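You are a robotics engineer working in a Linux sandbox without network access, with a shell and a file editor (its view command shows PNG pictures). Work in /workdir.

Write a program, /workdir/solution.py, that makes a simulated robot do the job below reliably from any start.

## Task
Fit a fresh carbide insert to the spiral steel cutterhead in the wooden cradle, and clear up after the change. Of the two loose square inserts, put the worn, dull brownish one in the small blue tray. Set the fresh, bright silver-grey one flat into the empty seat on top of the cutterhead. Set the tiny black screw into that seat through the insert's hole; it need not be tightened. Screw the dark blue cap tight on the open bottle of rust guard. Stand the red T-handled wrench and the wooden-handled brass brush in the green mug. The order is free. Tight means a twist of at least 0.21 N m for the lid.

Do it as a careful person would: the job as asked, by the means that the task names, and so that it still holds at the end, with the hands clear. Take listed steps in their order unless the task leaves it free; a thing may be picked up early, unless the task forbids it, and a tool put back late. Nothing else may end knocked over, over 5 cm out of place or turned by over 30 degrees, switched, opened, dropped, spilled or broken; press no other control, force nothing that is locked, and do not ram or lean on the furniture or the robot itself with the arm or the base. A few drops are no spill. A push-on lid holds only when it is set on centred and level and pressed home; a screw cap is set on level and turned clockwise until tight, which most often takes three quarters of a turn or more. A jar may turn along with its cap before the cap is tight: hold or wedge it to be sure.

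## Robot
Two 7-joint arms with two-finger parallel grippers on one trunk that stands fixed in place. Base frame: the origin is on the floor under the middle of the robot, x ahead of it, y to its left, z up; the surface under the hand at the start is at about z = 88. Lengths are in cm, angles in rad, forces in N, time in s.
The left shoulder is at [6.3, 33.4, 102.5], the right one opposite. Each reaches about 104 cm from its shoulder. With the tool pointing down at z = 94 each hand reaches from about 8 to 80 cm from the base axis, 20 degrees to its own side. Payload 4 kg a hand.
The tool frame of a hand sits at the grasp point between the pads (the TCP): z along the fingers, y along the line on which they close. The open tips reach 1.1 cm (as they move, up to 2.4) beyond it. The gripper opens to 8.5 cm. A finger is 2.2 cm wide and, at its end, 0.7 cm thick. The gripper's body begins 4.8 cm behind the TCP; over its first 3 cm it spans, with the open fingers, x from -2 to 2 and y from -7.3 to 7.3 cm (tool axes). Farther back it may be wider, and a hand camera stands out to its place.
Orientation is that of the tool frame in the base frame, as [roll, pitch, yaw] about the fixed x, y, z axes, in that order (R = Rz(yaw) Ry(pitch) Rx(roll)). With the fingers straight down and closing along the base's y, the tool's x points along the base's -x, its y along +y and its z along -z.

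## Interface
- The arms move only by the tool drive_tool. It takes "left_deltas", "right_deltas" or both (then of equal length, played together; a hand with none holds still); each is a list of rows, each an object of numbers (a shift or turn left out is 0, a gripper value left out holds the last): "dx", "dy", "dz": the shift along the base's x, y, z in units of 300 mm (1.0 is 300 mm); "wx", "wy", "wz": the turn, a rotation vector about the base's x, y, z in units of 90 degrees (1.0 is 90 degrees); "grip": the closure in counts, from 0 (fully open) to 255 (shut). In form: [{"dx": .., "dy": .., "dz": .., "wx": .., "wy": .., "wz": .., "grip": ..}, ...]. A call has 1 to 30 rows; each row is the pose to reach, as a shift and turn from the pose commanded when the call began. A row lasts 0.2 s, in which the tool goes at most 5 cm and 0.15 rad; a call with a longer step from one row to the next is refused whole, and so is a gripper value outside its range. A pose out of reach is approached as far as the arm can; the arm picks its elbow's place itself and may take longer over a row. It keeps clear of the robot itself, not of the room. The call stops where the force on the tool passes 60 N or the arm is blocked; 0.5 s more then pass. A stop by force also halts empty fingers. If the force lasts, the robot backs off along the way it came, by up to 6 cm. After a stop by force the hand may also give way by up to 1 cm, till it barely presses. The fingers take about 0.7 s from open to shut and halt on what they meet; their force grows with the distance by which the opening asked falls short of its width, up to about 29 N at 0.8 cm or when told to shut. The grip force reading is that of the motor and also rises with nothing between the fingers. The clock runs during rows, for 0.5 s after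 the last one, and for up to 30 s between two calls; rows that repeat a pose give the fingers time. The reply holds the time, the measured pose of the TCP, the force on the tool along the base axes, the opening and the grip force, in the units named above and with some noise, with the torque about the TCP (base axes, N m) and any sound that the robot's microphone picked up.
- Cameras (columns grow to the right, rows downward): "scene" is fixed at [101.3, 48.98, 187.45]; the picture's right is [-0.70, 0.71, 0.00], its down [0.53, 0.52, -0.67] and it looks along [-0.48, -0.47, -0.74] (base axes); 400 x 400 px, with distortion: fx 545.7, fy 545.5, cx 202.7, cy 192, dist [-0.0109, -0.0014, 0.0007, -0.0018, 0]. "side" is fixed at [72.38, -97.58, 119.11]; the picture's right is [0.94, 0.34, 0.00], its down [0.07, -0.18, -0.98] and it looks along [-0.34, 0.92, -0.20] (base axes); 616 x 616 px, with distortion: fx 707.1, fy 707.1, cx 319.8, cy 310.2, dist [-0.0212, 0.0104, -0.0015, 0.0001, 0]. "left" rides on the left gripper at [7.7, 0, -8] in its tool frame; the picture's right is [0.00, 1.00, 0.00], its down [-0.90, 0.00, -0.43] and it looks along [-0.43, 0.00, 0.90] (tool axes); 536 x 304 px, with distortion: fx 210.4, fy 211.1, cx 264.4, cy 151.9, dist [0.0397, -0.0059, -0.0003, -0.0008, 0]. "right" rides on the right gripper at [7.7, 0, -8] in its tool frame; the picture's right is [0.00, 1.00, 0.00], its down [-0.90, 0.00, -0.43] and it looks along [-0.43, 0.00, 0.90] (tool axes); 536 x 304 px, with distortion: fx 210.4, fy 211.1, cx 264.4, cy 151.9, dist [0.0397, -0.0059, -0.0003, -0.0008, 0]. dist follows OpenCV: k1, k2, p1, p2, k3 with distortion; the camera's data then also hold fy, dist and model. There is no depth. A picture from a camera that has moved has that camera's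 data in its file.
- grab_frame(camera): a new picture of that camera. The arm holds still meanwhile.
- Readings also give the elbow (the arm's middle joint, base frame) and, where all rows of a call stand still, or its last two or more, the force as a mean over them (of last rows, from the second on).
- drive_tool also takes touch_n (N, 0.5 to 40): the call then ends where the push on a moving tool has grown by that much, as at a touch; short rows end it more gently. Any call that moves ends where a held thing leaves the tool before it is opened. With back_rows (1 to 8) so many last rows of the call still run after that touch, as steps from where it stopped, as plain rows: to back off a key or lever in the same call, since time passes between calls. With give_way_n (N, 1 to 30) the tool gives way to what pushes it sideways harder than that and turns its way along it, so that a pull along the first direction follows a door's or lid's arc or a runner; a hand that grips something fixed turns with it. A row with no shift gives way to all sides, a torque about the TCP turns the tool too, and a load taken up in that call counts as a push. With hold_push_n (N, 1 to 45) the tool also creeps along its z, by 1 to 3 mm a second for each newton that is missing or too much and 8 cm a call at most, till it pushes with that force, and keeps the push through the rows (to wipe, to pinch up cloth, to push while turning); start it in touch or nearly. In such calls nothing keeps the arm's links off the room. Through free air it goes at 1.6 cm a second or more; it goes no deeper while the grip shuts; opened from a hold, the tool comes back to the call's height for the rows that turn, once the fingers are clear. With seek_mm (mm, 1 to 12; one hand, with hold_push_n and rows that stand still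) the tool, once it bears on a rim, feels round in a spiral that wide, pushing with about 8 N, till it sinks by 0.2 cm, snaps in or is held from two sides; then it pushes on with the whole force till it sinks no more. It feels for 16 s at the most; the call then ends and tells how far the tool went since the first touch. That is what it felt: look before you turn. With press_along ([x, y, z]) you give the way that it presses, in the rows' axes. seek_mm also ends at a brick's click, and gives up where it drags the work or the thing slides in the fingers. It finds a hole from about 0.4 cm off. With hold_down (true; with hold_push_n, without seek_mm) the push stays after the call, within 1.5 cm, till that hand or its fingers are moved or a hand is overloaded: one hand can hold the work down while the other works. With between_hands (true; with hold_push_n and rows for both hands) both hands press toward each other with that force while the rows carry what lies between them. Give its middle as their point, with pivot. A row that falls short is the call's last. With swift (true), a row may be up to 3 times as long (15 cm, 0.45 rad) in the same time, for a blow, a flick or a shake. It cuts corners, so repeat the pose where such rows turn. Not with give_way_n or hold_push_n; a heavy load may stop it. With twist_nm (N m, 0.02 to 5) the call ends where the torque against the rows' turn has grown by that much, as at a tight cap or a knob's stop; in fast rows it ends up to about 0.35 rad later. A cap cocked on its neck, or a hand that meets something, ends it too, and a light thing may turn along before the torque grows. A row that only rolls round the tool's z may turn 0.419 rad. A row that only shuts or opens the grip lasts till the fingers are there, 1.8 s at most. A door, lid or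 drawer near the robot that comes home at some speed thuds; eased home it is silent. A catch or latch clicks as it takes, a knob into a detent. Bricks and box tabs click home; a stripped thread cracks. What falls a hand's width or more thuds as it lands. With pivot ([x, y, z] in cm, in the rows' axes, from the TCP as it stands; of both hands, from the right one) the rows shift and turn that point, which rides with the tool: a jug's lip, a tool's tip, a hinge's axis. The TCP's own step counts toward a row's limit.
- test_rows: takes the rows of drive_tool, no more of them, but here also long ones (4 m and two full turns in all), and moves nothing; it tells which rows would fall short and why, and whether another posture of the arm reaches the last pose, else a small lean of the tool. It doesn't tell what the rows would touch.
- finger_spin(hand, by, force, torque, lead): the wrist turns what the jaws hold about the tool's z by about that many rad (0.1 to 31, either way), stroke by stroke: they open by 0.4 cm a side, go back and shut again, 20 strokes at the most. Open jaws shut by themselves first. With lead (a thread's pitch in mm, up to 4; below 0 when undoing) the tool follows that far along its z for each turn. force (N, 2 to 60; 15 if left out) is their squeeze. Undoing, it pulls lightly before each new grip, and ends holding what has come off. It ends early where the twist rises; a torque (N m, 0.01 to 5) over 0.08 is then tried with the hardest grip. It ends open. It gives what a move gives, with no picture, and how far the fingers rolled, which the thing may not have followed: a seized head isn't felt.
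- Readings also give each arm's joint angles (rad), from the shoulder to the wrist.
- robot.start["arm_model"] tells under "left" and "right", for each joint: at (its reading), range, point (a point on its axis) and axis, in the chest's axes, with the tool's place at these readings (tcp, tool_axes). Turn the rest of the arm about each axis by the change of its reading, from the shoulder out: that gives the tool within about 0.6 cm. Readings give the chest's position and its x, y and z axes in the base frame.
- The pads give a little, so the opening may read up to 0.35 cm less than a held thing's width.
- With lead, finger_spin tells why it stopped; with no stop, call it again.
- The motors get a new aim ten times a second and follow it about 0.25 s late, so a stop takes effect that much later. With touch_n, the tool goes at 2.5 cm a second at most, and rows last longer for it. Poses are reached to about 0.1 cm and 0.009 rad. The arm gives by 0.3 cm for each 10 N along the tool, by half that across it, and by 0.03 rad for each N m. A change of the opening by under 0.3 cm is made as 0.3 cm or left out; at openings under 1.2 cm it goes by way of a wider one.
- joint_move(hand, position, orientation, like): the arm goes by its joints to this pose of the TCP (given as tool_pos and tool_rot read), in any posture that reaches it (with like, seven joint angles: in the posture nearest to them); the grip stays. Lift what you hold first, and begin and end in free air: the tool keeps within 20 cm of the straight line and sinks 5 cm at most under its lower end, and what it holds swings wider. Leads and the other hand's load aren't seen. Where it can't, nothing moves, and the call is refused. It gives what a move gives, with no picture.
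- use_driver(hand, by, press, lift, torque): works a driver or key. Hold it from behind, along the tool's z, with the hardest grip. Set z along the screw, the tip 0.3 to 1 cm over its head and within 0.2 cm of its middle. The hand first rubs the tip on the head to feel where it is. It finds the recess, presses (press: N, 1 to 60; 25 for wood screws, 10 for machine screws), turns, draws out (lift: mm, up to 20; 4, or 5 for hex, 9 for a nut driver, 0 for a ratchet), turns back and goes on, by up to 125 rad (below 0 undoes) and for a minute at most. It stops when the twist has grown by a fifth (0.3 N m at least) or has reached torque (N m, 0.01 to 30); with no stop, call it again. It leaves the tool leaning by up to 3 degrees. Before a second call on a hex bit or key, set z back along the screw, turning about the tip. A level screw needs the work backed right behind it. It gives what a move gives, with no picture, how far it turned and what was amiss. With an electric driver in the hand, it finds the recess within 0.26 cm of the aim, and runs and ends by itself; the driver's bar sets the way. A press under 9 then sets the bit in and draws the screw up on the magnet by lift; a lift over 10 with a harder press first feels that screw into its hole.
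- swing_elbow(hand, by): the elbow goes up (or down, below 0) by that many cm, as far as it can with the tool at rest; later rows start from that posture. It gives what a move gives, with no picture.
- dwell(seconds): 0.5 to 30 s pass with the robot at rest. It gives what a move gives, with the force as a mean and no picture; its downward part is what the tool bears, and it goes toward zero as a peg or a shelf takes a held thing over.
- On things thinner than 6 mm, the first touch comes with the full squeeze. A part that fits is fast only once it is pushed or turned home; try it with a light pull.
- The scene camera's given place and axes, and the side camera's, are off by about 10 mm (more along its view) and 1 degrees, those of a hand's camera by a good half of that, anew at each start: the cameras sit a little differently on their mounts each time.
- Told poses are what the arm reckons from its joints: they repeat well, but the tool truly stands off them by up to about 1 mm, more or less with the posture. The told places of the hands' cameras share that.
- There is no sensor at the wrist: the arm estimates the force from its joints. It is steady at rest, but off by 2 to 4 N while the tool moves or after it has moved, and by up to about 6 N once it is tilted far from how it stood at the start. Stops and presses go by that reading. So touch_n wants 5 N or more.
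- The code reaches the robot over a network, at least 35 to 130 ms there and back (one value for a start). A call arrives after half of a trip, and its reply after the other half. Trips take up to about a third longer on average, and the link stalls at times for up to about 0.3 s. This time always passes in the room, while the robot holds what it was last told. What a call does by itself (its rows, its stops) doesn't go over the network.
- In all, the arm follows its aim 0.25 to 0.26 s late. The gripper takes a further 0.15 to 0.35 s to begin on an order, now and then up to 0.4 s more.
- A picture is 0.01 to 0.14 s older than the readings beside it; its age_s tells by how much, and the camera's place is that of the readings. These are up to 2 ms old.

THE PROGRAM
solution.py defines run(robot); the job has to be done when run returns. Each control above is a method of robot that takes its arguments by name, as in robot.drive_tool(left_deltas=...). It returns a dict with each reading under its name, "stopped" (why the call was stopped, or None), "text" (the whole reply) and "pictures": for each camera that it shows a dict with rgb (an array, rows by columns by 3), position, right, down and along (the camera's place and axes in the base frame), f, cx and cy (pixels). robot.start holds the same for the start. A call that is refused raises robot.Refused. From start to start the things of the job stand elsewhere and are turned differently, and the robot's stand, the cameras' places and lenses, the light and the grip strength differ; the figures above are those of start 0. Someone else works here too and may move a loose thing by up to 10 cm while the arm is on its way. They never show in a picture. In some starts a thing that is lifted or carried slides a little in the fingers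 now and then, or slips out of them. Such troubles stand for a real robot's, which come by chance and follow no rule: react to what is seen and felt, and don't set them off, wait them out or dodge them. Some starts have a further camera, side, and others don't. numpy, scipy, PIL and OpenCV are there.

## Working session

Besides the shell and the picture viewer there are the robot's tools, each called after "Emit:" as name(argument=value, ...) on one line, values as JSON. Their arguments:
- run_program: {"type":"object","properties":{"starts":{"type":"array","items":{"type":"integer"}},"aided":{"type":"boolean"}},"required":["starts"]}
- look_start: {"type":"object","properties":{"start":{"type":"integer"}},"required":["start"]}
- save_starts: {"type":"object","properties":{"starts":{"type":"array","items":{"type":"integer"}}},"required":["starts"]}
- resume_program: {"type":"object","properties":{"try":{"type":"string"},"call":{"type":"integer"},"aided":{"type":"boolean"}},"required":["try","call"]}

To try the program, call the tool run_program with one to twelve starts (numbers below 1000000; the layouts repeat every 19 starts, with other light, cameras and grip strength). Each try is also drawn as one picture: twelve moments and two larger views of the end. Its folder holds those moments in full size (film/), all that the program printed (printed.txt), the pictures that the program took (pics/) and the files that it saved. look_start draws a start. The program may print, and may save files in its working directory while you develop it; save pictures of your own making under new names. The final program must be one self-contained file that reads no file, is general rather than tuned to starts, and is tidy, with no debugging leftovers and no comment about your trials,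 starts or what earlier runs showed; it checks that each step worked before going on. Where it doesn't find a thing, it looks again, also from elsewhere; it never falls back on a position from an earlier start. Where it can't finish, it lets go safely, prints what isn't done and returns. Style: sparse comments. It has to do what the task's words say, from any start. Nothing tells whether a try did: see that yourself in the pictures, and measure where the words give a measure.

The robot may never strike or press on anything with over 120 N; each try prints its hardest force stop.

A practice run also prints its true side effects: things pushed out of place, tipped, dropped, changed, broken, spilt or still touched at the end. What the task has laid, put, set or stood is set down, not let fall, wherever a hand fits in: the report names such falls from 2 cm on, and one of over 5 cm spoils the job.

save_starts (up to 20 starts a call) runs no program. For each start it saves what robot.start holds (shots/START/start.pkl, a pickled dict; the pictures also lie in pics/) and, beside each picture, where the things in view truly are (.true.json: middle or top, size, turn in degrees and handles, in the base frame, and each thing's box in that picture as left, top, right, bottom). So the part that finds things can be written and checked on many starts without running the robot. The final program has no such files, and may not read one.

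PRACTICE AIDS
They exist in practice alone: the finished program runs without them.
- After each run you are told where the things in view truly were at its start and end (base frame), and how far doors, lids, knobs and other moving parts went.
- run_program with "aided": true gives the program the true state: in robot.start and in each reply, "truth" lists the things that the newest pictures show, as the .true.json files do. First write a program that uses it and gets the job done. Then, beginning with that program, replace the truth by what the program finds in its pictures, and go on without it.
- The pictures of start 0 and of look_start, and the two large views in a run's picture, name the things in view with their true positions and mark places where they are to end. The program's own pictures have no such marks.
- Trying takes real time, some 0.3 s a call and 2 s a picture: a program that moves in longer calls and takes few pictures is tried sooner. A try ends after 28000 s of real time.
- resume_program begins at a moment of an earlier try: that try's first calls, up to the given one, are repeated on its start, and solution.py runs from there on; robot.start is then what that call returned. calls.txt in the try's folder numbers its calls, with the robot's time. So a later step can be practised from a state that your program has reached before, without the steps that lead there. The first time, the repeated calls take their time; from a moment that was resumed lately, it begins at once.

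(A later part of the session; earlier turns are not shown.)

```bash
cd /workdir; cat src/a_core.py src/b_room.py src/c_arm.py
```

```text
"""Fit the insert and its screw, cap the bottle and put the tools away. Lengths in cm, angles in rad."""
import math
from collections import namedtuple
from contextlib import suppress
from copy import copy
from functools import cached_property, partial
from itertools import product

import cv2
import numpy as np
from scipy.ndimage import distance_transform_edt, gaussian_filter1d, map_coordinates
from scipy.spatial.transform import Rotation

PI = math.pi
UP = np.array([0.0, 0.0, 1.0])
DOWN = np.diag([1.0, -1.0, -1.0])
WIDE = 8.53
BENCH = 88.0
CLUTTER = BENCH + 4.2

INSERT_SIDE, INSERT_THICK = 1.5, 0.25
SCREW_WIDE, SCREW_TALL, SHANK = 1.0, 0.77, 0.44
SEAT_HIGH = 7.23
CAP_WIDE, CAP_TALL = 3.0, 1.6
BOTTLE_WIDE, BOTTLE_TALL = 5.8, 16.3
MUG_WIDE, MUG_TALL, MUG_FLOOR = 7.8, 9.5, 0.7
TRAY_HALF, TRAY_TALL = (4.25, 3.0), 1.6

Spot = namedtuple("Spot", "p yaw score pitch roll", defaults=(0.0,) * 4)


class Trouble(Exception):
    """A step did not work out."""


def best(options):
    return max(options, key=lambda option: option[0])


def ranked(options):
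    return sorted(options, key=lambda option: -option[0])


def norm(v):
    return float(np.linalg.norm(v))


def unit(v):
    return np.asarray(v, float) / max(norm(v), 1e-9)


def apart(a, b):
    return math.hypot(a[0] - b[0], a[1] - b[1])


def turn(vector):
    return cv2.Rodrigues(np.asarray(vector, float))[0]


def turn_vector(matrix):
    return Rotation.from_matrix(matrix).as_rotvec()


def heading(angle):
    return np.stack([np.cos(angle), np.sin(angle), np.zeros_like(angle)], -1)


def bearing(v):
    return math.atan2(v[1], v[0])


def wrap(angle, period=2 * PI):
    return (angle + period / 2) % period - period / 2


def around(count):
    return np.arange(count) * 2 * PI / count


def at_height(p, z):
    return np.array([p[0], p[1], z], float)


def attitude(yaw, lean=0.0):
    """Tool pointing down with its camera toward yaw, its fingers swung that way by lean."""
    return turn(UP * yaw) @ turn([0, -lean, 0]) @ DOWN


def raised(pose, by):
    return pose[0] + UP * by, pose[1]


def backed(pose, by):
    return pose[0] - pose[1][:, 2] * by, pose[1]


def compose(a, b):
    return a[0] + a[1] @ b[0], a[1] @ b[1]


def invert(pose):
    return -pose[1].T @ pose[0], pose[1].T


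def moved(points, pose):
    return points @ pose[1].T + pose[0]


def frame_of(spot):
    return spot.p, turn(UP * spot.yaw) @ turn([0, spot.pitch, 0]) @ turn([spot.roll, 0, 0])


def spot_at(frame, score=0.0):
    roll, pitch, yaw = Rotation.from_matrix(frame[1]).as_euler("xyz")
    return Spot(frame[0], yaw, score, pitch, roll)


def sweep(a, b, pace=4.0):
    """Poses on the straight way from a to b."""
    swing = turn_vector(b[1] @ a[1].T)
    count = max(1, math.ceil(max(norm(b[0] - a[0]) / pace, norm(swing) / 0.13)))
    return [(a[0] + (b[0] - a[0]) * f, turn(swing * f) @ a[1]) for f in np.arange(1, count + 1) / count]


class Chain:
    """Kinematics of one arm."""

    def __init__(self, start, side):
        model = start["arm_model"][side]
        axes, origin = np.array(start["chest axes"], float).T, np.array(start["chest position"], float)
        self.zero = np.array(model["at"], float)
        self.low, self.high = np.array(model["range"], float).T
        self.points = np.array(model["point"]) @ axes.T + origin
        self.axes = np.array([unit(a) for a in np.array(model["axis"]) @ axes.T])
        self.tcp = axes @ model["tcp"] + origin
        self.tool = Rotation.from_matrix(axes @ np.array(model["tool_axes"]).T).as_matrix()
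        tip, self.upright, points, upright_axes = self.forward(np.zeros(7))
        self.shoulder = np.array([*points[0, :2], points[1, 2]])
        self.upper, self.fore = points[3, 2] - points[1, 2], points[5, 2] - points[3, 2]
        self.hand = tip[2] - points[5, 2]
        self.signs = np.sign(upright_axes[:, 1] + upright_axes[:, 2])

    def forward(self, q):
        R, t = np.eye(3), np.zeros(3)
        points, axes = np.empty((7, 3)), np.empty((7, 3))
        for i in range(7):
            points[i], axes[i] = R @ self.points[i] + t, R @ self.axes[i]
            R = R @ turn(self.axes[i] * (q[i] - self.zero[i]))
            t = points[i] - R @ self.points[i]
        return R @ self.tcp + t, R @ self.tool, points, axes

    def slack(self, q):
        return float(min(np.minimum(q - self.low, self.high - q).min(), q[3] - 0.2))

    def wrist(self, pose):
        return pose[0] - self.hand * pose[1][:, 2]

    def posture(self, pose):
        """Joint angles with the elbow up and the elbow's place, or None out of reach."""
        reach = self.wrist(pose) - self.shoulder
        bend = (reach @ reach - self.upper ** 2 - self.fore ** 2) / (2 * self.upper * self.fore)
        if abs(bend) >= 1:
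            return None
        elbow, swing = math.acos(bend), bearing(reach)
        lift = math.atan2(norm(reach[:2]), reach[2]) - math.atan2(
            self.fore * math.sin(elbow), self.upper + self.fore * bend)
        W = (turn(UP * swing) @ turn([0, lift + elbow, 0])).T @ pose[1] @ self.upright.T
        roll, pitch, spin = math.atan2(W[1, 2], W[0, 2]), math.acos(np.clip(W[2, 2], -1, 1)), math.atan2(W[2, 1], -W[2, 0])
        if abs(roll) > 0.6 * PI:
            roll, pitch, spin = wrap(roll + PI), -pitch, wrap(spin + PI)
        place = self.shoulder + self.upper * (heading(swing) * math.sin(lift) + UP * math.cos(lift))
        return np.array([swing, lift, 0, elbow, roll, pitch, spin]) * self.signs, place

    def comfort(self, pose):
        found = self.posture(pose)
        return -1.0 if found is None else self.slack(found[0])

    def follow(self, q, poses):
        """Joint angles at the end of a path, the least slack on the way and the elbow's places."""
        least, elbows = PI, []
        for p, R in poses:
            for _ in range(6):
                tip, tool, points, axes = self.forward(q)
                miss = np.r_[(p - tip) / 30, cv2.Rodrigues(R @ tool.T)[0].ravel()]
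                if norm(miss) < 0.004:
                    break
                J = np.vstack([np.cross(axes, tip - points).T / 30, axes.T])
                q = q + J.T @ np.linalg.solve(J @ J.T + 1e-3 * np.eye(6), miss)
            least = min(least, self.slack(q), 0.5 - 40 * norm(miss))
            elbows.append(points[3])
            if least < -0.15:
                break
        return q, least, elbows

    def glide(self, a, b, pace):
        """Poses from a to b with all joints turning evenly, or None out of reach."""
        ends = self.posture(a), self.posture(b)
        if ends[0] is None or ends[1] is None:
            return None
        (q0, _), (q1, _) = ends
        drift = a[0] - self.forward(q0)[0], b[0] - self.forward(q1)[0]
        count = max(1, math.ceil(max(norm(b[0] - a[0]) / pace, np.abs(q1 - q0).max() / 0.13)))
        while True:
            poses = [(p + drift[0] * (1 - f) + drift[1] * f, R)
                     for f in np.arange(1, count + 1) / count for p, R, *_ in [self.forward(q0 + (q1 - q0) * f)]]
            excess = max(max(norm(p - p0) / (1.15 * pace), norm(R - R0) / 0.2) for (p0, R0), (p, R) in zip([a] + poses, poses))
            if excess <= 1:
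                return poses
            count = math.ceil(count * min(excess, 2.0))


def fingertip(width):
    """How far the tips reach beyond the TCP at this opening."""
    return math.sqrt(5.75 ** 2 - (width / 2 - 0.57) ** 2) - 3.36


def hand_balls(width):
    """The gripper as balls (x, y, z, radius) in the tool frame; the first FINGER_BALLS are its fingers."""
    h, tip = width / 2, fingertip(width)
    knuckle, joint = np.array([h + 2.55, tip - 5.1]), np.array([5.55 + 0.16 * h, -6.4 - 0.55 * h])
    finger = [(0.6, h + 0.35, tip - 0.5, 0.5), (0.6, h + 0.4, tip - 1.3, 0.5), (0.5, h + 0.6, tip - 2.2, 0.65),
              (0.55, h + 0.75, tip - 3.2, 0.8), (0.55, h + 1.3, tip - 4.2, 0.85), (1.3, h + 0.7, tip - 4.6, 0.7)]
    finger += [(0.55, *(knuckle + (joint - knuckle) * f), 0.75) for f in (0, 0.33, 0.67, 1)]
    finger += [(1.2, h / 2 + 1, -5.5, 0.85)]
    balls = [(x * sx, y * sy, z, r) for x, y, z, r in finger for sx in (1, -1) for sy in (1, -1)]
    balls += [(0, 2.2, -7.3, 2.6), (0, -2.2, -7.3, 2.6), (0, 0, -10.5, 4.0), (7.7, 0, -10.2, 2.3), (5, 0, -11.5, 1.6),
              (-4.3, 1, -9.3, 1.8), (-4.3, -1, -9.3, 1.8), (-4.3, 0, -11, 2.2), (6.8, 2.6, -15.3, 2.5),
              (6.8, -2.6, -15.3, 2.5)] + [(0, 0, -z, 4.8) for z in (15, 19, 23, 27, 31)]
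    return np.array(balls)


FINGER_BALLS = 44
NOTHING = np.zeros((0, 4))


def placed(balls, pose):
    return np.c_[moved(balls[:, :3], pose), balls[:, 3]]


def block(centre, yaw, half, top, corner=0.0, wall=None):
    """Distance to an upright prism with round corners, hollow if it has a wall."""
    axes = turn(UP * yaw)[:, :2]

    def distance(points):
        d = np.abs((points - centre) @ axes) - half + corner
        side = np.linalg.norm(np.maximum(d, 0), axis=-1) + np.minimum(d.max(-1), 0) - corner
        if wall:
            side = np.abs(side + wall / 2) - wall / 2
        over = points[..., 2] - top
        return np.hypot(np.maximum(side, 0), np.maximum(over, 0)) + np.minimum(np.maximum(side, over), 0)
    return distance


def post(centre, radius, top, wall=None):
    return block(centre, 0.0, (radius, radius), top, radius, wall)


def bar(a, b, radius):
    def distance(points):
        f = np.clip((points - a) @ (b - a) / ((b - a) @ (b - a)), 0, 1)
        return np.linalg.norm(points - a - f[..., None] * (b - a), axis=-1) - radius
    return distance


def shapes_of(name, spot):
    p, along = spot.p, heading(spot.yaw)
    if name == "bottle":
        return [post(p, BOTTLE_WIDE / 2, BENCH + 12.5), post(p, 2.2, BENCH + 14), post(p, CAP_WIDE / 2, p[2] + 0.5)]
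    if name == "mug":
        return [post(p, MUG_WIDE / 2, p[2], 0.45), block(p + along * 5.8, spot.yaw, (1.9, 0.7), p[2] - 0.8)]
    if name == "tray":
        return [block(p, spot.yaw, TRAY_HALF, p[2], 0.3, 0.4)]
    if name == "cap":
        return [post(p, CAP_WIDE / 2, p[2])]
    if name in ("worn", "fresh"):
        return [block(p, spot.yaw, (INSERT_SIDE / 2,) * 2, p[2] + 0.4)]
    if name == "screw":
        return [post(p, 0.7, BENCH + SCREW_WIDE)]
    if name in RODS:
        return [cloud(placed(RODS[name], frame_of(spot)))]
    if name == "seat":
        yaw = spot.yaw + HELIX + PI / 2
        core, axis = p - UP * 2.95, heading(yaw)
        ends = [core + axis * s * 10.3 for s in (1, -1)]
        return [bar(core - axis * 7.3, core + axis * 7.3, 3.3), bar(*ends, 2.0), bar(core - axis * 13, core + axis * 13, 0.9),
                block(p, yaw, (14, 4.2), BENCH + 1.2), *(block(end, yaw, (1.0, 4.2), BENCH + 4.6) for end in ends)]
    return []


HELIX = math.radians(18)
SYMMETRY = {"worn": PI / 2, "fresh": PI / 2, "screw": 1e-6, "cap": 1e-6, "bottle": 1e-6, "tray": PI,
            "seat": 2 * PI, "mug": 2 * PI, "wrench": 2 * PI, "brush": 2 * PI}

# A long tool's frame sits at the end that goes into the mug, with x along it.
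SHAFT_SLOPE = 0.062
RODS = {
    "wrench": np.array([(x, 0, (x - 11) * SHAFT_SLOPE, 0.3) for x in np.arange(0.3, 10, 0.8)]
                       + [(11, y, 0, 1.0) for y in np.arange(-3.2, 3.3, 0.8)]),
    "brush": np.array([(x, 0, z, 0.55) for x in np.arange(0.5, 19.6, 1.0) for z in (-0.35, 0.35)]
                      + [(x, 1.5, z, 0.55) for x in np.arange(0.6, 7, 1.0) for z in (-0.3, 0.3)]),
}
# The ways in which it can rest on the bench: the height and the roll of that frame.
RESTS = {"wrench": [(0.97, 0.0)], "brush": [(0.9, 0.0), (0.9, PI), (0.55, PI / 2)]}
# The screw's frame sits on top of its head, with z along it; these are its height and pitch as it rests.
ON_FOOT, ON_SIDE, ON_HEAD = (SCREW_TALL, 0.0), (0.47, 1.23), (0.0, PI)


def cloud(balls):
    def distance(points):
        return (np.linalg.norm(points[..., None, :] - balls[:, :3], axis=-1) - balls[:, 3]).min(-1)
    return distance


class Arm:
    """Motion of one arm and its gripper."""

    def __init__(self, cell, side):
        self.cell, self.side, self.sign = cell, side, 1 if side == "left" else -1
        self.chain = Chain(cell.state, side)
        self.held = self.grasp = self.other = self.wood = None
        first = cell.state["pictures"][side]
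        axes = Rotation.from_matrix(np.array([first["right"], first["down"], first["along"]], float).T).as_matrix()
        self.mount = compose(invert(self.pose), (np.array(first["position"], float), axes))

    def read(self, name):
        return np.array(self.cell.state[f"{self.side}_{name}"], float)

    @property
    def pose(self):
        return self.read("tool_pos"), Rotation.from_euler("xyz", self.read("tool_rot")).as_matrix()

    @property
    def opening(self):
        return float(self.read("opening"))

    @property
    def squeeze(self):
        return float(self.read("finger_force"))

    @property
    def load(self):
        return placed(RODS[self.held.name], self.grasp) if self.held and self.held.name in RODS else NOTHING

    def look(self):
        return View(self.cell.call("grab_frame", camera=self.side)["pictures"][self.side], self)

    def calibrate(self, views):
        """Learn the colour of the bench, and the camera's true place from how it sees the open fingers."""
        shades = np.vstack([view.shades()[:190:3, 150:390:3].reshape(-1, 3) for view in views])
        self.wood = np.median(shades[shades[:, 0] > np.median(shades[:, 0]) - 0.15], 0)
        own = copy(views[0])
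        brightest = np.max([view.rgb.mean(2) for view in views if abs(view.opening - own.opening) < 0.2], 0).astype(np.float32)
        (own.position, own.axes), own.paints, own.free = self.mount, {"dark": -brightest / 100}, np.ones_like(brightest)
        edges = [("dark", edge) for edge in finger_edges(own.opening)]
        frame, _ = snap([own], edges[:6], (np.zeros(3), np.eye(3)), (1, 1, 1, 0, 0, 0), (24, 20, 16, 10, 6, 4))
        frame, share = snap([own], edges, frame, (3, 3, 3, 0.05, 0.05, 0.05), (3, 2, 1.5, 1.5, 1.5))
        if share > 0.7:
            self.mount = compose(invert(frame), self.mount)
        for view in views:
            view.adopt(self.mount, self.wood)

    def eye_pose(self, eye, R):
        """The tool pose that puts the camera at eye."""
        return np.asarray(eye, float) - R @ self.mount[0], R

    def play(self, poses, width=None, **options):
        """Drive through poses; returns why the arm stopped, or None."""
        p0, R0 = self.pose
        for first in range(0, len(poses), 30):
            part = poses[first:first + 30]
            rows = [dict(zip(("dx", "dy", "dz", "wx", "wy", "wz"),
                             np.r_[(p - p0) / 30, turn_vector(R @ R0.T) / (PI / 2)].tolist())) for p, R in part]
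            if width is not None:
                for row in rows:
                    row["grip"] = float(np.clip(255 * (1 - width / WIDE), 0, 255))
            reply = self.cell.call("drive_tool", **{f"{self.side}_deltas": rows}, **options)
            if reply["stopped"] or "out of reach" in reply["text"]:
                return reply["stopped"] or "out of reach"
            p0, R0 = part[-1]
        return None

    def grip(self, width, rows=1, **options):
        self.play([self.pose] * rows, width, **options)

    def line(self, goal, pace=4.0, **options):
        """Go straight to goal; a stop on the way is trouble."""
        for _ in range(3):
            stop = self.play(sweep(self.pose, goal, pace) + [goal], **options)
            if not stop:
                return
            if "held thing" not in stop:
                break
            if self.held:
                self.cell.check_load(self)
        raise Trouble(f"{self.side} arm: {stop}")

    def feel(self, shift, pace=0.1, force=6.0):
        """Shift the tool until it touches; returns whether it did."""
        p, R = self.pose
        stop = self.play(sweep((p, R), (p + shift, R), pace), touch_n=force)
        if stop and "reach" in stop:
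            raise Trouble(f"{self.side} arm: {stop}")
        return bool(stop)

    def settle(self, goal, within=0.06):
        """Come to goal closely; very short moves are not made, so each correction goes by way of a hop."""
        self.line(goal, 1.0)
        for _ in range(4):
            there = apart(self.pose[0], goal[0]) < within and abs(self.pose[0][2] - goal[0][2]) < 2 * within
            if there or norm(self.read("ft_force")) > 9:
                break
            self.play([raised(goal, 0.3)] * 2 + [goal] * 2)

    def balls(self, poses, elbows, width, load):
        """For each pose, the balls of the hand, the forearm and the load."""
        hand = hand_balls(width)
        shares = np.array([0.2, 0.4, 0.6, 0.8, 1.0])[:, None]
        return np.array([np.vstack([
            placed(hand, pose), np.c_[self.chain.wrist(pose) * (1 - shares) + elbow * shares, np.full(5, 5.0)],
            placed(load, pose)]) for pose, elbow in zip(poses, elbows)])

    def body(self, laden=True):
        elbow, shares = self.read("elbow"), np.linspace(0, 0.8, 5)[:, None]
        upper = np.c_[self.chain.shoulder * (1 - shares) + elbow * shares, np.full(5, 6.0)]
        balls = self.balls([self.pose], [elbow], self.opening, self.load if laden else NOTHING)[0]
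        return np.vstack([balls[:FINGER_BALLS:2] + [0, 0, 0, 0.5], balls[FINGER_BALLS:], upper])

    def room(self, poses, elbows, width, load, skip=(), company=True):
        """For each pose, the least distance to the things on the bench and to the other arm."""
        balls = self.balls(poses, elbows, width, load)
        gaps = self.cell.distance(balls[..., :3], skip) - balls[..., 3]
        bulk = slice(FINGER_BALLS, balls.shape[1] - len(load))
        gaps[:, bulk] = np.minimum(gaps[:, bulk], 3 * (balls[:, bulk, 2] - balls[:, bulk, 3] - CLUTTER + 1.0))
        if company:
            gaps = np.minimum(gaps, cloud(self.other.body())(balls[..., :3]) - balls[..., 3] - 1.0)
        return gaps.min(1)

    def ease(self, poses, width, load=NOTHING, skip=(), want=1.5, company=False):
        """How well the arm can stand at these poses: 1 with room to spare, below 0 if it cannot."""
        found = [self.chain.posture(pose) for pose in poses]
        if any(posture is None for posture in found):
            return -9.0
        slack = min(self.chain.slack(q) for q, _ in found)
        if slack < 0.05:
            return slack - 5.0
        room = self.room(poses, [elbow for _, elbow in found], width, load, skip, company).min()
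        return min((slack - 0.05) / 0.4, room / want, 1.0) + 0.05 * min(slack, 1.0)

    def lifted(self, pose, z):
        """The pose at least as high as z, drawn toward the shoulder as far as the reach asks."""
        p, R = at_height(pose[0], max(z, pose[0][2])), pose[1]
        inward = unit(at_height(self.chain.shoulder - self.chain.wrist(pose), 0))
        limit = min(self.chain.upper + self.chain.fore - 2.5, max(norm(self.chain.wrist(pose) - self.chain.shoulder), 68))
        for _ in range(40):
            if norm(self.chain.wrist((p, R)) - self.chain.shoulder) <= limit + 0.01 or p[2] == pose[0][2]:
                break
            p = p + inward
        return p, R

    def route(self, q, start, goal, pace, skip):
        """The lowest path with room to spare, else the best one; returns its merit, poses and last joint angles."""
        choice = (-99.0, [], q)
        hand = np.vstack([hand_balls(self.opening)[:FINGER_BALLS], self.load])
        ends = [self.room([pose], [self.chain.shoulder + UP * 40], self.opening, self.load, skip)[0] for pose in (start, goal)]
        for z in (BENCH + 8, BENCH + 14, BENCH + 18, BENCH + 23, BENCH + 29, BENCH + 36, BENCH + 43):
            top, over = self.lifted(start, z), self.lifted(goal, z)
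            rise = [pose for a, b in self.stairs(start, top) for pose in sweep(a, b, 0.7 * pace)]
            fall = [pose for b, a in self.stairs(goal, over)[::-1] for pose in sweep(a, b, 0.7 * pace)]
            across = self.chain.glide(top, over, pace) or sweep(top, over, pace)
            path = rise + across + fall
            end, slack, elbows = self.chain.follow(q, path)
            if len(elbows) < len(path):
                continue
            wanted = np.r_[np.full(len(rise), min(0.8, ends[0] - 0.4)), np.full(len(across), 2.5),
                           np.full(len(fall), min(0.8, ends[1] - 0.4))]
            for pose, end_room in zip((start, goal), ends):
                gone = np.array([norm(p - pose[0]) + 8 * norm(R - pose[1]) for p, R in path])
                wanted = np.minimum(wanted, min(1.0, end_room - 0.4) + 0.15 * gone)
            spare = (self.room(path, elbows, self.opening, self.load, skip) - wanted).min()
            lowest = min((lambda b: (b[:, 2] - b[:, 3]).min())(placed(hand, pose)) for pose in across)
            merit = min(spare, 20 * (slack - 0.03), lowest - CLUTTER - 0.3)
            if merit > choice[0]:
                choice = merit, path, end
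            if merit >= 0:
                break
        return choice

    @staticmethod
    def stairs(low, high):
        """Legs from a pose to its lifted one, straight up at first."""
        climb = high[0][2] - low[0][2]
        if climb < 0.01:
            return []
        if apart(low[0], high[0]) < 0.01 or climb < 3:
            return [(low, high)]
        return [(low, raised(low, 2.5)), (raised(low, 2.5), high)]

    def leap(self, pose):
        """Go by the joints into the tidy posture; returns whether the robot agreed."""
        found = self.chain.posture(pose)
        try:
            return found is not None and not self.cell.call(
                "joint_move", hand=self.side, position=pose[0].tolist(), like=found[0].tolist(),
                orientation=Rotation.from_matrix(pose[1]).as_euler("xyz").tolist())["stopped"]
        except Trouble:
            return False

    def tidy(self, q, pose):
        found = self.chain.posture(pose)
        return found is not None and abs(q[2]) < 0.8 and abs(q[6] - found[0][6]) < 1.6

    def reset(self, pace=4.0):
        """Rise to free air and take the tidy posture there."""
        home = at_height(self.chain.shoulder + heading(self.sign * 0.2) * 38, BENCH + 36), attitude(self.sign * 0.2)
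        top = self.lifted(self.pose, BENCH + 34)
        self.play([pose for a, b in self.stairs(self.pose, top) for pose in sweep(a, b, pace)] or [top])
        if not self.leap(home):
            self.play(self.route(self.read("joint angles"), self.pose, home, pace, ())[1] or [self.pose])
            self.leap(home)

    def can_go(self, goal):
        return self.route(self.read("joint angles"), self.pose, goal, 4.0, ())[0] > -0.3

    def go(self, goal, pace=4.0, skip=()):
        """Travel to goal clear of everything known."""
        fresh = False
        for _ in range(5):
            merit, path, q = self.route(self.read("joint angles"), self.pose, goal, pace, skip)
            untidy = not self.held and not self.other.held and not self.tidy(q, goal)
            if (merit < -0.3 or untidy) and not fresh:
                self.reset(pace)
                fresh = True
                continue
            if merit < -1.0:
                break
            stop = self.play(path + [goal])
            if not stop:
                if norm(self.pose[0] - goal[0]) > 0.3:
                    self.line(goal)
                return
            if "held thing" in stop:
                if self.held:
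                    self.cell.check_load(self)
            elif fresh or "reach" not in stop:
                raise Trouble(f"{self.side} arm: {stop}")
        raise Trouble(f"the {self.side} arm finds no way there")

    def make_way(self):
        if not self.held:
            self.park()

    def park(self):
        goal = at_height(self.chain.shoulder + heading(self.sign * 0.8) * 34, BENCH + 34), attitude(self.sign * 0.8)
        if norm(self.pose[0] - goal[0]) > 2:
            self.go(goal)
```

```bash
cd /workdir; cat src/f_cell.py src/e_sight.py
```

```text
class Cell:
    """The robot and what it knows of the bench."""

    def __init__(self, robot):
        self.robot, self.state = robot, dict(robot.start)
        self.arms = right, left = Arm(self, "right"), Arm(self, "left")
        right.other, left.other = left, right
        self.spots, self.last, self.stood, self.surveys = {}, {}, {}, 0
        self.shapes = {"robot": [post(np.array([-6.0, 0, 0]), 4.0, 250),
                                 *(post(arm.chain.shoulder, 6.0, arm.chain.shoulder[2] + 5) for arm in self.arms)]}

    def call(self, name, **arguments):
        try:
            reply = getattr(self.robot, name)(**arguments)
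        except self.robot.Refused as refusal:
            raise Trouble(f"{name} was refused: {refusal}") from refusal
        if "time_s" in reply:
            self.state.update(reply)
        return reply

    def note(self, name, spot):
        self.spots[name], self.shapes[name] = spot, shapes_of(name, spot)
        return spot

    def lose(self, name, frame):
        """Forget a thing's place but for where to look for it first."""
        self.spots.pop(name, None)
        self.last[name] = moved(RODS[name][:, :3].mean(0), frame) if name in RODS else frame[0]

    def distance(self, points, skip=(), only=None):
        names = [name for name in self.shapes if name not in skip and (only is None or name in only)]
        return np.min([shape(points) for name in names for shape in self.shapes[name]], axis=0)

    def bodies(self, names):
        return [body for name in names for body in bodies_of(name, frame_of(self.spots[name]))]

    def sweep_bench(self, arm, shift):
        views = []
        arm.other.park()
        for i, (x, y) in enumerate(((36, 48), (60, 38), (36, 26), (62, 16), (36, 4), (60, -4))):
            if i % 3 == 0:
                arm.grip(2.3 if i else WIDE)
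            eye = np.array([x, y * arm.sign, BENCH + 33]) + shift
            arm.go(arm.eye_pose(eye, attitude(-arm.sign * PI / 2, 0.44)))
            views.append(arm.look())
        if arm.wood is None:
            arm.calibrate(views)
        return views

    def survey(self, names):
        """Look over the whole bench, each time from other places."""
        shift = np.array([(0, 0, 0), (-10, 5, 0), (-5, -6, -2)][self.surveys % 3])
        self.surveys += 1
        views = [view for arm in self.arms[::-1] for view in self.sweep_bench(arm, shift)]
        for name in names:
            self.locate(name, views, WHOLE_BENCH, 12)
        if "clutter" not in self.shapes:
            loose = self.bodies(name for name in self.spots if name != "seat")
            self.shapes["clutter"] = [carve([view.without(loose) for view in views], self.shapes.get("seat", self.shapes["robot"]))]

    def locate(self, name, views, window, count, props=(0.0,)):
        """Note where the views show a thing in this window of the bench; None if they do not."""
        others = [other for other in self.spots if other != name]
        if name in SPECKS:
            views = [view.without(self.bodies(other for other in others if other not in SPECKS)) for view in views]
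        found = [(merit, spot) for merit, spot in sightings(name, views, window, count, props)
                 if self.distance(spot.p - UP * 0.1, only=("robot", *others)) > 0]
        if not found:
            return None
        spot = best(found)[1]
        return self.note(name, spot._replace(yaw=handle_yaw(views, spot)) if name == "mug" else spot)

    def glance(self, arm):
        """A view with what the hands hold and what stands in the mug screened off."""
        held = [bodies_of(each.held.name, compose(each.pose, each.grasp), 0.1)
                for each in self.arms if each.held]
        return arm.look().without(sum(held + [bodies_of(name, frame, 0.4) for name, frame in self.stood.items()], []))

    def sight(self, name, arm):
        """See from where the arm stands whether a thing is still in its place or near it."""
        views, known = [self.glance(arm)], self.find(name)
        if name == "screw":
            options = [(screw_fit(views, [known]), 0.65)]
        elif name in SPECKS:
            options = [(recognise(views, known.p, [name])[1], LEAST_SHARE[name]), (fitted(name, views, known), 0.8)]
        else:
            options = [(fitted(name, views, known), LEAST_SHARE[name])]
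        for spot, least in options:
            if spot.score > least and apart(spot.p, known.p) < 1.2:
                return self.note(name, spot)
        spot = None if name in RODS else self.locate(name, views, (known.p[:2], (12, 12)), 4)
        if spot is None:
            self.lose(name, frame_of(known))
        return spot

    def look_at(self, point, far, arm=None, unlike=(), axis=None):
        """Aim a camera at point from this far, unlike some views or as nearly along an axis as it can; returns its arm."""
        options = []
        for each in [arm] if arm else [each for each in self.arms if not each.held]:
            here = each.pose
            for yaw, lean in product(around(12), (-0.4, 0.15, 0.45, 0.8, 1.15)):
                R = attitude(yaw, lean)
                gaze = R @ each.mount[1] @ unit([0, -0.15, 1])
                pose = each.eye_pose(point - gaze * far, R)
                cost = norm(pose[0] - here[0]) / 150 + norm(turn_vector(R @ here[1].T)) / 12
                cost += 0.2 * abs(lean - 0.3) if axis is None else 0.7 - abs(gaze @ axis)
                cost += sum(max(0.0, 0.6 - norm(unit(point - view.position) - gaze)) for view in unlike)
                ease = each.ease([pose], each.opening, each.load, want=4.0, company=bool(each.other.held))
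                options.append((min(ease, 1.0) - cost, each, pose))
        options = ranked(option for option in options if option[0] > -1.5)[:8]
        if not options:
            raise Trouble("no way to look there")
        arm = options[0][1]
        arm.other.make_way()
        poses = [pose for _, each, pose in options if each is arm]
        arm.go(next((pose for pose in poses if arm.can_go(pose)), poses[0]))
        return arm

    def find(self, name):
        """Where a thing is; one that is lost is looked for round its last place, then all over the bench."""
        if name in self.last and name not in self.spots:
            views, place = [], at_height(self.last[name], BENCH + TOPS[name] / 2)
            half, props = (24, (0.0, 1.2, 3.0, 5.5)) if name in RODS else (16, (0.0,))
            for far in (30, 26, 34):
                views.append(self.glance(self.look_at(place, far + TOPS[name] / 2, unlike=views)))
                if len(views) > 1 + (name in RODS) and self.locate(name, views, (place[:2], (half, half)), 5, props):
                    break
        for _ in range(2):
            if name not in self.spots and not any(arm.held for arm in self.arms):
                self.survey([name])
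        if name not in self.spots:
            raise Trouble(f"the {name} is nowhere to be seen")
        return self.spots[name]

    def inspect_screw(self):
        """See from two sides where the screw is and how it rests."""
        for axis in around(12)[:4]:
            known = self.find("screw")
            arm = self.look_at(known.p, 17, axis=heading(axis))
            views = [self.glance(arm)]
            views.append(self.glance(self.look_at(known.p, 17, arm, views, heading(axis + PI / 2))))
            rests = [(ON_FOOT, 0.0), (ON_HEAD, 0.0), *product([ON_SIDE], around(48))]
            spot = screw_fit(views, [Spot(at_height(known.p, BENCH + high), yaw, pitch=pitch) for (high, pitch), yaw in rests])
            if spot.score > 0.62:
                return self.note("screw", spot)
            self.lose("screw", frame_of(known))
        raise Trouble("the screw cannot be made out")

    def measure_load(self, arm, views=()):
        """See where the held thing sits in the fingers; returns the share of its outline made out."""
        name, frame, views = arm.held.name, compose(arm.pose, arm.grasp), [arm.look(), *views]
        if name == "screw":
            spot = screw_fit(views, [spot_at(frame)], 0.6)
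            frame, share = frame_of(spot), spot.score
        elif name in RODS:
            frame, share = snap(views, looks_of(name)[1], frame, (1.5, 0.1, 0.5, 0, 0.2, 0), (12, 8, 5, 3, 2))
        else:
            frame, share = snap(views, looks_of(name)[1], frame, (0.3, 0.02, 0, 0, 0, 0), (5, 3, 2, 1.5))
        if share > (0.5 if name in RODS else 0.7):
            arm.grasp = compose(invert(arm.pose), frame)
        return share

    def check_load(self, arm):
        """The loss of the held thing is trouble."""
        name = arm.held.name
        if not (arm.squeeze > 0.6 or self.measure_load(arm) > 0.78 if name in SPECKS else arm.opening > 0.25):
            self.lose(name, compose(arm.pose, arm.grasp))
            arm.held = None
            raise Trouble(f"the {name} slipped out")

    def confirm(self, name, arm, spot, within):
        """See that a thing rests where it was set; returns its spot."""
        view = arm.look()
        seen = fitted(name, [view], spot)
        if not (screw_seated(view, spot) if name == "screw" else seen.score > 0.45 and apart(seen.p, spot.p) < within):
            self.last[name] = spot.p
            raise Trouble(f"the {name} is not where it was set")
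        return seen

    def confirm_standing(self, name, arm):
        """See from two sides that a tool stands in the mug, and note the room it takes."""
        mug = self.find("mug")
        views = [each.look() for each in self.arms]
        self.shapes[name] = [post(mug.p, 5.0, BENCH + (12.5 if name == "wrench" else 21))]
        for attempt in range(3):
            if attempt:
                views.append(self.look_at(mug.p, 30, unlike=views).look())
            frame, share = standing(name, views, mug)
            if share > 0.65:
                self.stood[name], self.shapes[name] = frame, [cloud(placed(RODS[name], frame))]
                return
        del self.shapes[name]
        self.last[name] = mug.p
        raise Trouble(f"the {name} does not stand in the mug")


TOPS = {"cap": CAP_TALL, "bottle": BOTTLE_TALL, "tray": TRAY_TALL, "mug": MUG_TALL, "seat": SEAT_HIGH,
        "worn": INSERT_THICK, "fresh": INSERT_THICK, "screw": SCREW_TALL, "wrench": 0.97, "brush": 0.9}
SPECKS = ("worn", "fresh", "screw")
WHOLE_BENCH = (52.0, 0.0), (38.0, 66.0)
LEAST_SHARE = {"cap": 0.7, "bottle": 0.5, "tray": 0.6, "mug": 0.6, "seat": 0.85, "wrench": 0.6, "brush": 0.6,
               "worn": 0.4, "fresh": 0.4, "screw": 0.5}


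def looks_of(name):
    """Convex parts of a thing in its spot's frame, each with its paint: (those to scan for, those to fit)."""
    if name == "cap":
        body = drum(CAP_WIDE / 2 - 0.04, 0.1 - CAP_TALL, 0)
        return [("navy", body), ("black", body)], [("black", body), ("tone", disc(CAP_WIDE / 2 - 0.04))]
    if name == "bottle":
        body, shoulder = ("black", drum(BOTTLE_WIDE / 2, -BOTTLE_TALL, -5.9)), disc(BOTTLE_WIDE / 2, -5.9)
        return ([body, ("navy", shoulder)],
                [body, ("navy", np.vstack([shoulder, disc(2.3, -4.0), disc(1.17)])), ("dark", disc(1.02))])
    if name == "tray":
        parts = [("blue", brick((-4.1, 4.1), (-2.85, 2.85), (0.2 - TRAY_TALL, 0), 0.4))]
        return parts, parts
    if name == "mug":
        wall = np.vstack([disc(MUG_WIDE / 2 + 0.1, -0.3), disc(MUG_WIDE / 2 - 0.1, 0.3 - MUG_TALL)])
        return [("green", wall)], [("tone", wall), ("light", disc(MUG_WIDE / 2))]
    if name == "wrench":
        shaft = drum(0.26, -9.85, -1)[:, ::-1] @ turn([0, SHAFT_SLOPE, 0])
        parts = [("red", drum(0.97, -3.9, 3.9)[:, [0, 2, 1]] + [11, 0, 0]), ("dark", shaft + [11, 0, 0])]
        return parts, parts
    if name == "brush":
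        head, handle = (brick(xs, (-0.55, 0.55), (-0.8, 0.8), 0.3) for xs in ((0, 7.3), (6.7, 20)))
        bristles = brick((0.5, 7), (0.55, 2.0), (-0.6, 0.6))
        return [("tan", np.vstack([head, handle])), ("brass", bristles)], [("tan", handle), ("tan", np.vstack([head, bristles]))]
    if name in SPECKS:
        head = [("dark", np.vstack([disc(SCREW_WIDE / 2 - 0.08), disc(0.2, -0.35)]))]
        plate = [("tone", brick((-0.75, 0.75), (-0.75, 0.75), (0, 0))), ("tone", disc(0.48))]
        return [("edgy", disc(0.8))], head if name == "screw" else plate
    helix = turn(UP * HELIX).T
    heads = [("dark", moved(disc(0.45, 3.2), (np.array([0, 1.98 * k, -2.975]), turn([0, 0.226 * k, 0]))) @ helix)
             for k in (-3, -2, -1, 1, 2, 3)]
    return [("steel", brick((-3, 3), (-7.3, 7.3), (-3.0, -2.0)) @ helix)] + heads[:5], heads


def lying(parts, spot):
    """Parts pitched and rolled as in a spot."""
    return [(paint, corners @ frame_of(spot._replace(yaw=0.0))[1].T) for paint, corners in parts]


def bench_grid(window, pace):
    return np.stack(np.meshgrid(*(np.arange(c - h, c + h, pace) for c, h in zip(*window)), [0.0], indexing="ij"), -1)[:, :, 0]


def overhead(views, paint, points):
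    """The sum of a paint at these points over the views, and how many of them see each point."""
    total = count = np.zeros(points.shape[:2], np.float32)
    for view in views:
        pixels = view.project(points)
        seen = sample(view.free, pixels)
        total, count = total + seen * sample(view.paints[paint], pixels), count + seen
    return total, count


def stencil(corners, pace):
    """A kernel for the mean over a part's footprint less the mean just round it."""
    reach = int((np.abs(corners[:, :2]).max() + 2) / pace)
    fine = np.zeros((8 * reach + 4,) * 2, np.float32)
    cv2.fillConvexPoly(fine, cv2.convexHull(np.round(4 * (corners[:, 1::-1] / pace + reach) + 1.5).astype(np.int32)), 1)
    inside = cv2.resize(fine, None, fx=0.25, fy=0.25, interpolation=cv2.INTER_AREA)
    band = cv2.GaussianBlur(inside, (0, 0), min(0.7 / pace, 0.3 * math.sqrt(inside.sum()))) * (1 - inside)
    return inside / inside.sum() - band / band.sum()


def scan(views, parts, top, period, window, count, pace=0.3):
    """The places in a window of the bench where the views look most like these parts."""
    border = max(np.linalg.norm(corners[:, :2], axis=1).max() for _, corners in parts) + 1.5
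    grid, layers = bench_grid((window[0], np.add(window[1], border)), pace), []
    for paint, corners in parts:
        low, high = corners[:, 2].min(), corners[:, 2].max()
        total, seen = overhead(views, paint, grid + UP * (top + (min(low + 1.5, (low + high) / 2))))
        layers.append((total / np.maximum(seen, 1), corners))
    yaws = np.arange(0, period, PI / 30)
    scores = np.array([np.prod([
        np.maximum(cv2.filter2D(layer, -1, stencil(corners @ turn(UP * yaw).T, pace), borderType=cv2.BORDER_CONSTANT), 0.02)
        for layer, corners in layers], axis=0) for yaw in yaws]) ** (1 / len(layers))
    merit, spots = np.where((np.abs(grid[..., :2] - window[0]) <= window[1]).all(-1), scores.max(0), -9), []
    for _ in range(count):
        at = np.unravel_index(merit.argmax(), merit.shape)
        spots.append(Spot(grid[at] + UP * top, yaws[scores[:, at[0], at[1]].argmax()], float(merit[at])))
        merit[np.linalg.norm(grid - grid[at], axis=-1) < 1.6] = -9
    return spots


def fitted(name, views, spot, propped=False):
    """The spot with its outline laid on the views' edges, scored by how much of it is there."""
    reaches = (4, 3, 2, 1.5) if name in ("seat", *SPECKS) else (8, 5, 3, 2, 1.5)
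    slack = (1.5, 1.5, 0, 0, 0, 0 if name in ("cap", "bottle", "mug", "screw") else 0.2)
    if propped:
        slack, reaches = (1.5, 1.5, 2.0, 0.3, 0.2, 0.2), (16, 12, *reaches)
    (p, R), share = snap(views, lying(looks_of(name)[1], spot), (spot.p, turn(UP * spot.yaw)), slack, reaches)
    return spot_at((p, R @ frame_of(spot._replace(yaw=0.0))[1]), share)


def handle_yaw(views, mug):
    """Where the mug's handle stands out; the spot's own yaw if the views do not tell."""
    views = [view.without([drum(MUG_WIDE / 2 + 0.2, -MUG_TALL, 0) + mug.p]) for view in views]
    yaws, arc = mug.yaw + around(60), np.linspace(-1.2, 1.2, 11)
    points = mug.p + heading(yaws)[:, None] * (4.6 + 2.5 * np.cos(arc))[:, None] + UP * (2.4 * np.sin(arc) - 4.0)[:, None]
    total, seen = overhead(views, "green", points)
    merit = gaussian_filter1d(total.sum(1) / (seen.sum(1) + 3), 1.0, mode="wrap")
    return yaws[merit.argmax()] if merit.max() > 0.25 else mug.yaw


def ring_tones(views, centres, angles):
    """Darkness and coolness on four rings round each centre against the ground about it, and how rough that is."""
    radii = np.array([0.1, 0.4, 0.62, 0.88, 1.35])
    points = centres[:, None] + (radii[:, None, None] * heading(angles)).reshape(-1, 3)
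    tones, rough, total = 0.0, 1.0, 1.0
    for view in views:
        if not sample(view.free, view.project(centres.mean(0)[None, None])):
            continue
        pixels = view.project(points)
        free, tone = (sample(image, pixels).reshape(len(centres), len(radii), len(angles), -1)
                      for image in (view.free, view.paints["tone"]))
        outer, clear = tone[:, -1], free[:, -1] > 0.99
        ground = (outer * clear).sum(1) / (clear.sum(1) + 1e-6)
        steps = np.linalg.norm((outer - np.roll(outer, 1, 1)) * clear * np.roll(clear, 1, 1) * [1, 2], axis=-1).mean(1)
        steps += 0.5 * ramp(np.linalg.norm((ground - [0.2, 0]) * [0.3, 1], axis=-1), 0.2, 0.5)
        weight = ramp(free.mean((1, 2, 3)), 0.6, 0.95) / (np.median(steps) + 0.02) ** 2
        tones = tones + weight[:, None, None, None] * (tone - ground[:, None, None]) * (free > 0.99)
        rough, total = rough + weight * steps, total + weight
    total = total * np.ones(len(centres))
    return tones * np.ones((len(centres), len(radii), len(angles), 2)) / total[:, None, None, None], rough / total


def examine(name, views, p):
    """The best place near p for a tiny thing, scored from 0 to 1 by how much it looks like one."""
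    centres, angles = bench_grid((p[:2], (0.66, 0.66)), 0.06).reshape(-1, 3) + UP * (BENCH + TOPS[name]), around(24)
    tones, rough = ring_tones(views, centres, angles)
    rings = tones.mean(2)
    dark, face = rings[..., 0].T, (rings[:, 2] - rings[:, 3]) * [1, 2]
    rim, edge = dark[1] - (dark[0] + dark[2]) / 2, np.linalg.norm(face, axis=1)
    at = np.argmax(dark[0] + dark[1] - dark[2] if name == "screw" else rim + edge)
    plain = ramp(rough[at], 0.09, 0.04)
    if name == "screw":
        blot = ramp(dark[0, at], 0.5, 0.85) * ramp(dark[1, at], 0.2, 0.4) * ramp(edge[at], 0.45, 0.3)
        return Spot(centres[at], 0.0, plain * blot * ramp(abs(dark[3, at]), 0.3, 0.15))
    corners = tones[at, 3] @ (face[at] * [1, 2]) @ np.exp(4j * angles)
    cool = rings[at, 2, 1]
    kind = ramp(cool, 0.07, 0.17) if name == "fresh" else ramp(cool, 0.2, 0.11) * ramp(dark[1, at], 0.1, 0.2)
    even = ramp(np.abs(tones[at, 2, :, 0] - dark[2, at]).mean(), 0.3, 0.18)
    return Spot(centres[at], np.angle(corners) / 4 + PI / 4, plain * even * kind * ramp(rim[at] + edge[at], 0.08, 0.2))


def recognise(views, p, names=SPECKS):
    """Which of the tiny things lies near p: (name, spot)."""
    guesses = [(name, examine(name, views, p)) for name in names]
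    spots = [(name, guess.score, fitted(name, views, guess)) for name, guess in guesses if guess.score > 0.2]
    options = [(merit * spot.score, name, spot) for name, merit, spot in spots if spot.score > 0.62]
    merit, name, spot = best(options or [(0.0, None, Spot(p))])
    return name, spot._replace(score=merit)


def sightings(name, views, window, count, props=(0.0,)):
    """The places in a window of the bench where the views show a thing, flat or propped this high, with their merits."""
    if name in SPECKS:
        guesses = scan(views, looks_of(name)[0], BENCH + INSERT_THICK, 1e-6, window, 3 * count)
        return [(spot.score, spot) for kind, spot in (recognise(views, guess.p) for guess in guesses)
                if kind == name and spot.score > LEAST_SHARE[name]]
    found, period = [], {"seat": PI, "mug": 1e-6}.get(name, SYMMETRY[name])
    for prop in props:
        for high, roll in RESTS.get(name, [(TOPS[name], 0.0)]):
            parts = lying(looks_of(name)[0], Spot(np.zeros(3), roll=roll))
            for guess in scan(views, parts, BENCH + high + prop, period, window, count):
                spot = fitted(name, views, guess._replace(yaw=wrap(guess.yaw, period), roll=roll), prop > 0)
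                sunk = prop and min(z - radius for *_, z, radius in placed(RODS[name], frame_of(spot))) < BENCH - 0.4
                if spot.score > LEAST_SHARE[name] and not sunk:
                    found.append((guess.score * (spot.score - 0.08 * (prop > 0)) ** 2, spot))
        if any(spot.score > 0.82 for _, spot in found):
            break
    return found


def screw_fit(views, spots, reach=0.9, pace=0.04):
    """The one of these spots of the screw, shifted within reach, whose silhouette the views show best."""
    options, rim = [], round(reach / pace)
    for spot in spots:
        grid = bench_grid((spot.p[:2], (1.6 + reach,) * 2), pace) + UP * spot.p[2]
        shared, total = 0.0, 0.1 / pace ** 2
        for view in views:
            free, seen = (sample(image, view.project(grid)) for image in (view.free, view.paints["soot"]))
            shape = np.zeros_like(seen)
            for corners in (np.vstack([drum(SCREW_WIDE / 2, -0.06, 0), disc(SHANK / 2, -0.34)]), drum(SHANK / 2, -SCREW_TALL, 0)):
                rays = moved(corners, frame_of(spot)) - view.position
                flat = view.position + rays * (spot.p[2] - view.position[2]) / rays[:, 2:] - grid[0, 0]
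                cv2.fillConvexPoly(shape, cv2.convexHull(np.round(flat[:, 1::-1] * 16 / pace).astype(np.int32)), 1, shift=4)
            shape = cv2.GaussianBlur(shape, (0, 0), 0.06 / pace)[rim:-rim, rim:-rim]
            near = ramp(cv2.GaussianBlur(shape, (0, 0), 0.25 / pace), 0.03, 0.15)
            shared = shared + 2 * cv2.matchTemplate(free * seen, shape, cv2.TM_CCORR)
            total = total + cv2.matchTemplate(free, shape ** 2, cv2.TM_CCORR) + cv2.matchTemplate(free * seen ** 2, near, cv2.TM_CCORR)
        match = shared / total
        at = np.unravel_index(match.argmax(), match.shape)
        options.append((match[at], spot._replace(p=spot.p + np.r_[np.subtract(at, rim) * pace, 0], score=float(match[at]))))
    return best(options)[1]


def screw_seated(view, screw):
    """Whether the dark screw fills the insert's hole and stands out of it."""
    (p, _), share = snap([view], [("dark", drum(0.47, -0.52, 0))], frame_of(screw), (1.5, 1.5, 0, 0, 0, 0), (4, 3, 2, 1.5))
    head, face = (np.median(sample(view.paints["dark"], view.project(ring[None] + p)))
                  for ring in (disc(0.2, -0.22), disc(0.65, -0.52)))
    return share > 0.55 and apart(p, screw.p) < 0.2 and 2 * head - face > 1.7


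def bodies_of(name, frame, margin=0.3):
    """Convex bodies that cover a thing."""
    return [moved(np.vstack(shells(np.c_[corners, np.full(len(corners), margin)])), frame)
            for _, corners in looks_of(name)[1]]


def carve(views, known, pace=0.5):
    """Distance to all that stands on the bench and is not of its wood in any view, known shapes aside."""
    grid = bench_grid(WHOLE_BENCH, pace)
    layers = [overhead(views, "wood", grid + UP * (BENCH + 0.7 + pace * level)) for level in range(7)]
    solid = np.logical_and.accumulate([(seen > 0.9) & (wood < 0.3 + 0.05 * seen) for wood, seen in layers])
    solid &= np.min([shape(grid + UP * BENCH) for shape in known], axis=0) > 1.5
    solid = np.array([cv2.morphologyEx(layer.astype(np.uint8), cv2.MORPH_OPEN, np.ones((3, 3))) for layer in solid])
    field = distance_transform_edt(np.pad(solid, ((0, 30), (0, 0), (0, 0))) == 0) * pace - pace / 2
    origin = grid[0, 0] + UP * (BENCH + 0.7)

    def distance(points):
        cells = np.moveaxis((points - origin)[..., [2, 0, 1]] / pace, -1, 0).reshape(3, -1)
        return map_coordinates(field, cells, order=1, mode="nearest").reshape(points.shape[:-1])
    return distance


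def standing(name, views, mug):
    """The likeliest frame of a tool that stands in the mug, and how much of its upper part is seen there."""
    feet, heads = ((heading(around(count)) * np.array(radii)[:, None, None]).reshape(-1, 3)
                   for count, radii in ((18, (0.8, 2.0, 3.1)), (30, (0.5, 1.3, 2.1, 2.9, 3.7, 4.5))))
    along = (heads + UP * 10 - feet[:, None]).reshape(-1, 3)
    across = np.cross(UP, along) + [1e-6, 0, 0]
    frames = np.stack([axis / np.linalg.norm(axis, axis=1, keepdims=True) for axis in (along, across, np.cross(along, across))], -1)
    feet = np.repeat(feet, len(heads), 0) + at_height(mug.p, BENCH + MUG_FLOOR + 0.2)
    marks = RODS[name][RODS[name][:, 0] > 10.5]
    marks = (marks[:, None, :3] + 0.55 * marks[:, None, 3:] * np.vstack([np.eye(3), -np.eye(3)])).reshape(-1, 3)
    total, seen = overhead(views, "red" if name == "wrench" else "tan", feet[:, None] + marks @ frames.transpose(0, 2, 1))
    merit = total.sum(1) / np.maximum(seen.sum(1), 1.5 * len(marks))
    at = merit.argmax()
    return (feet[at], frames[at]), merit[at]
```

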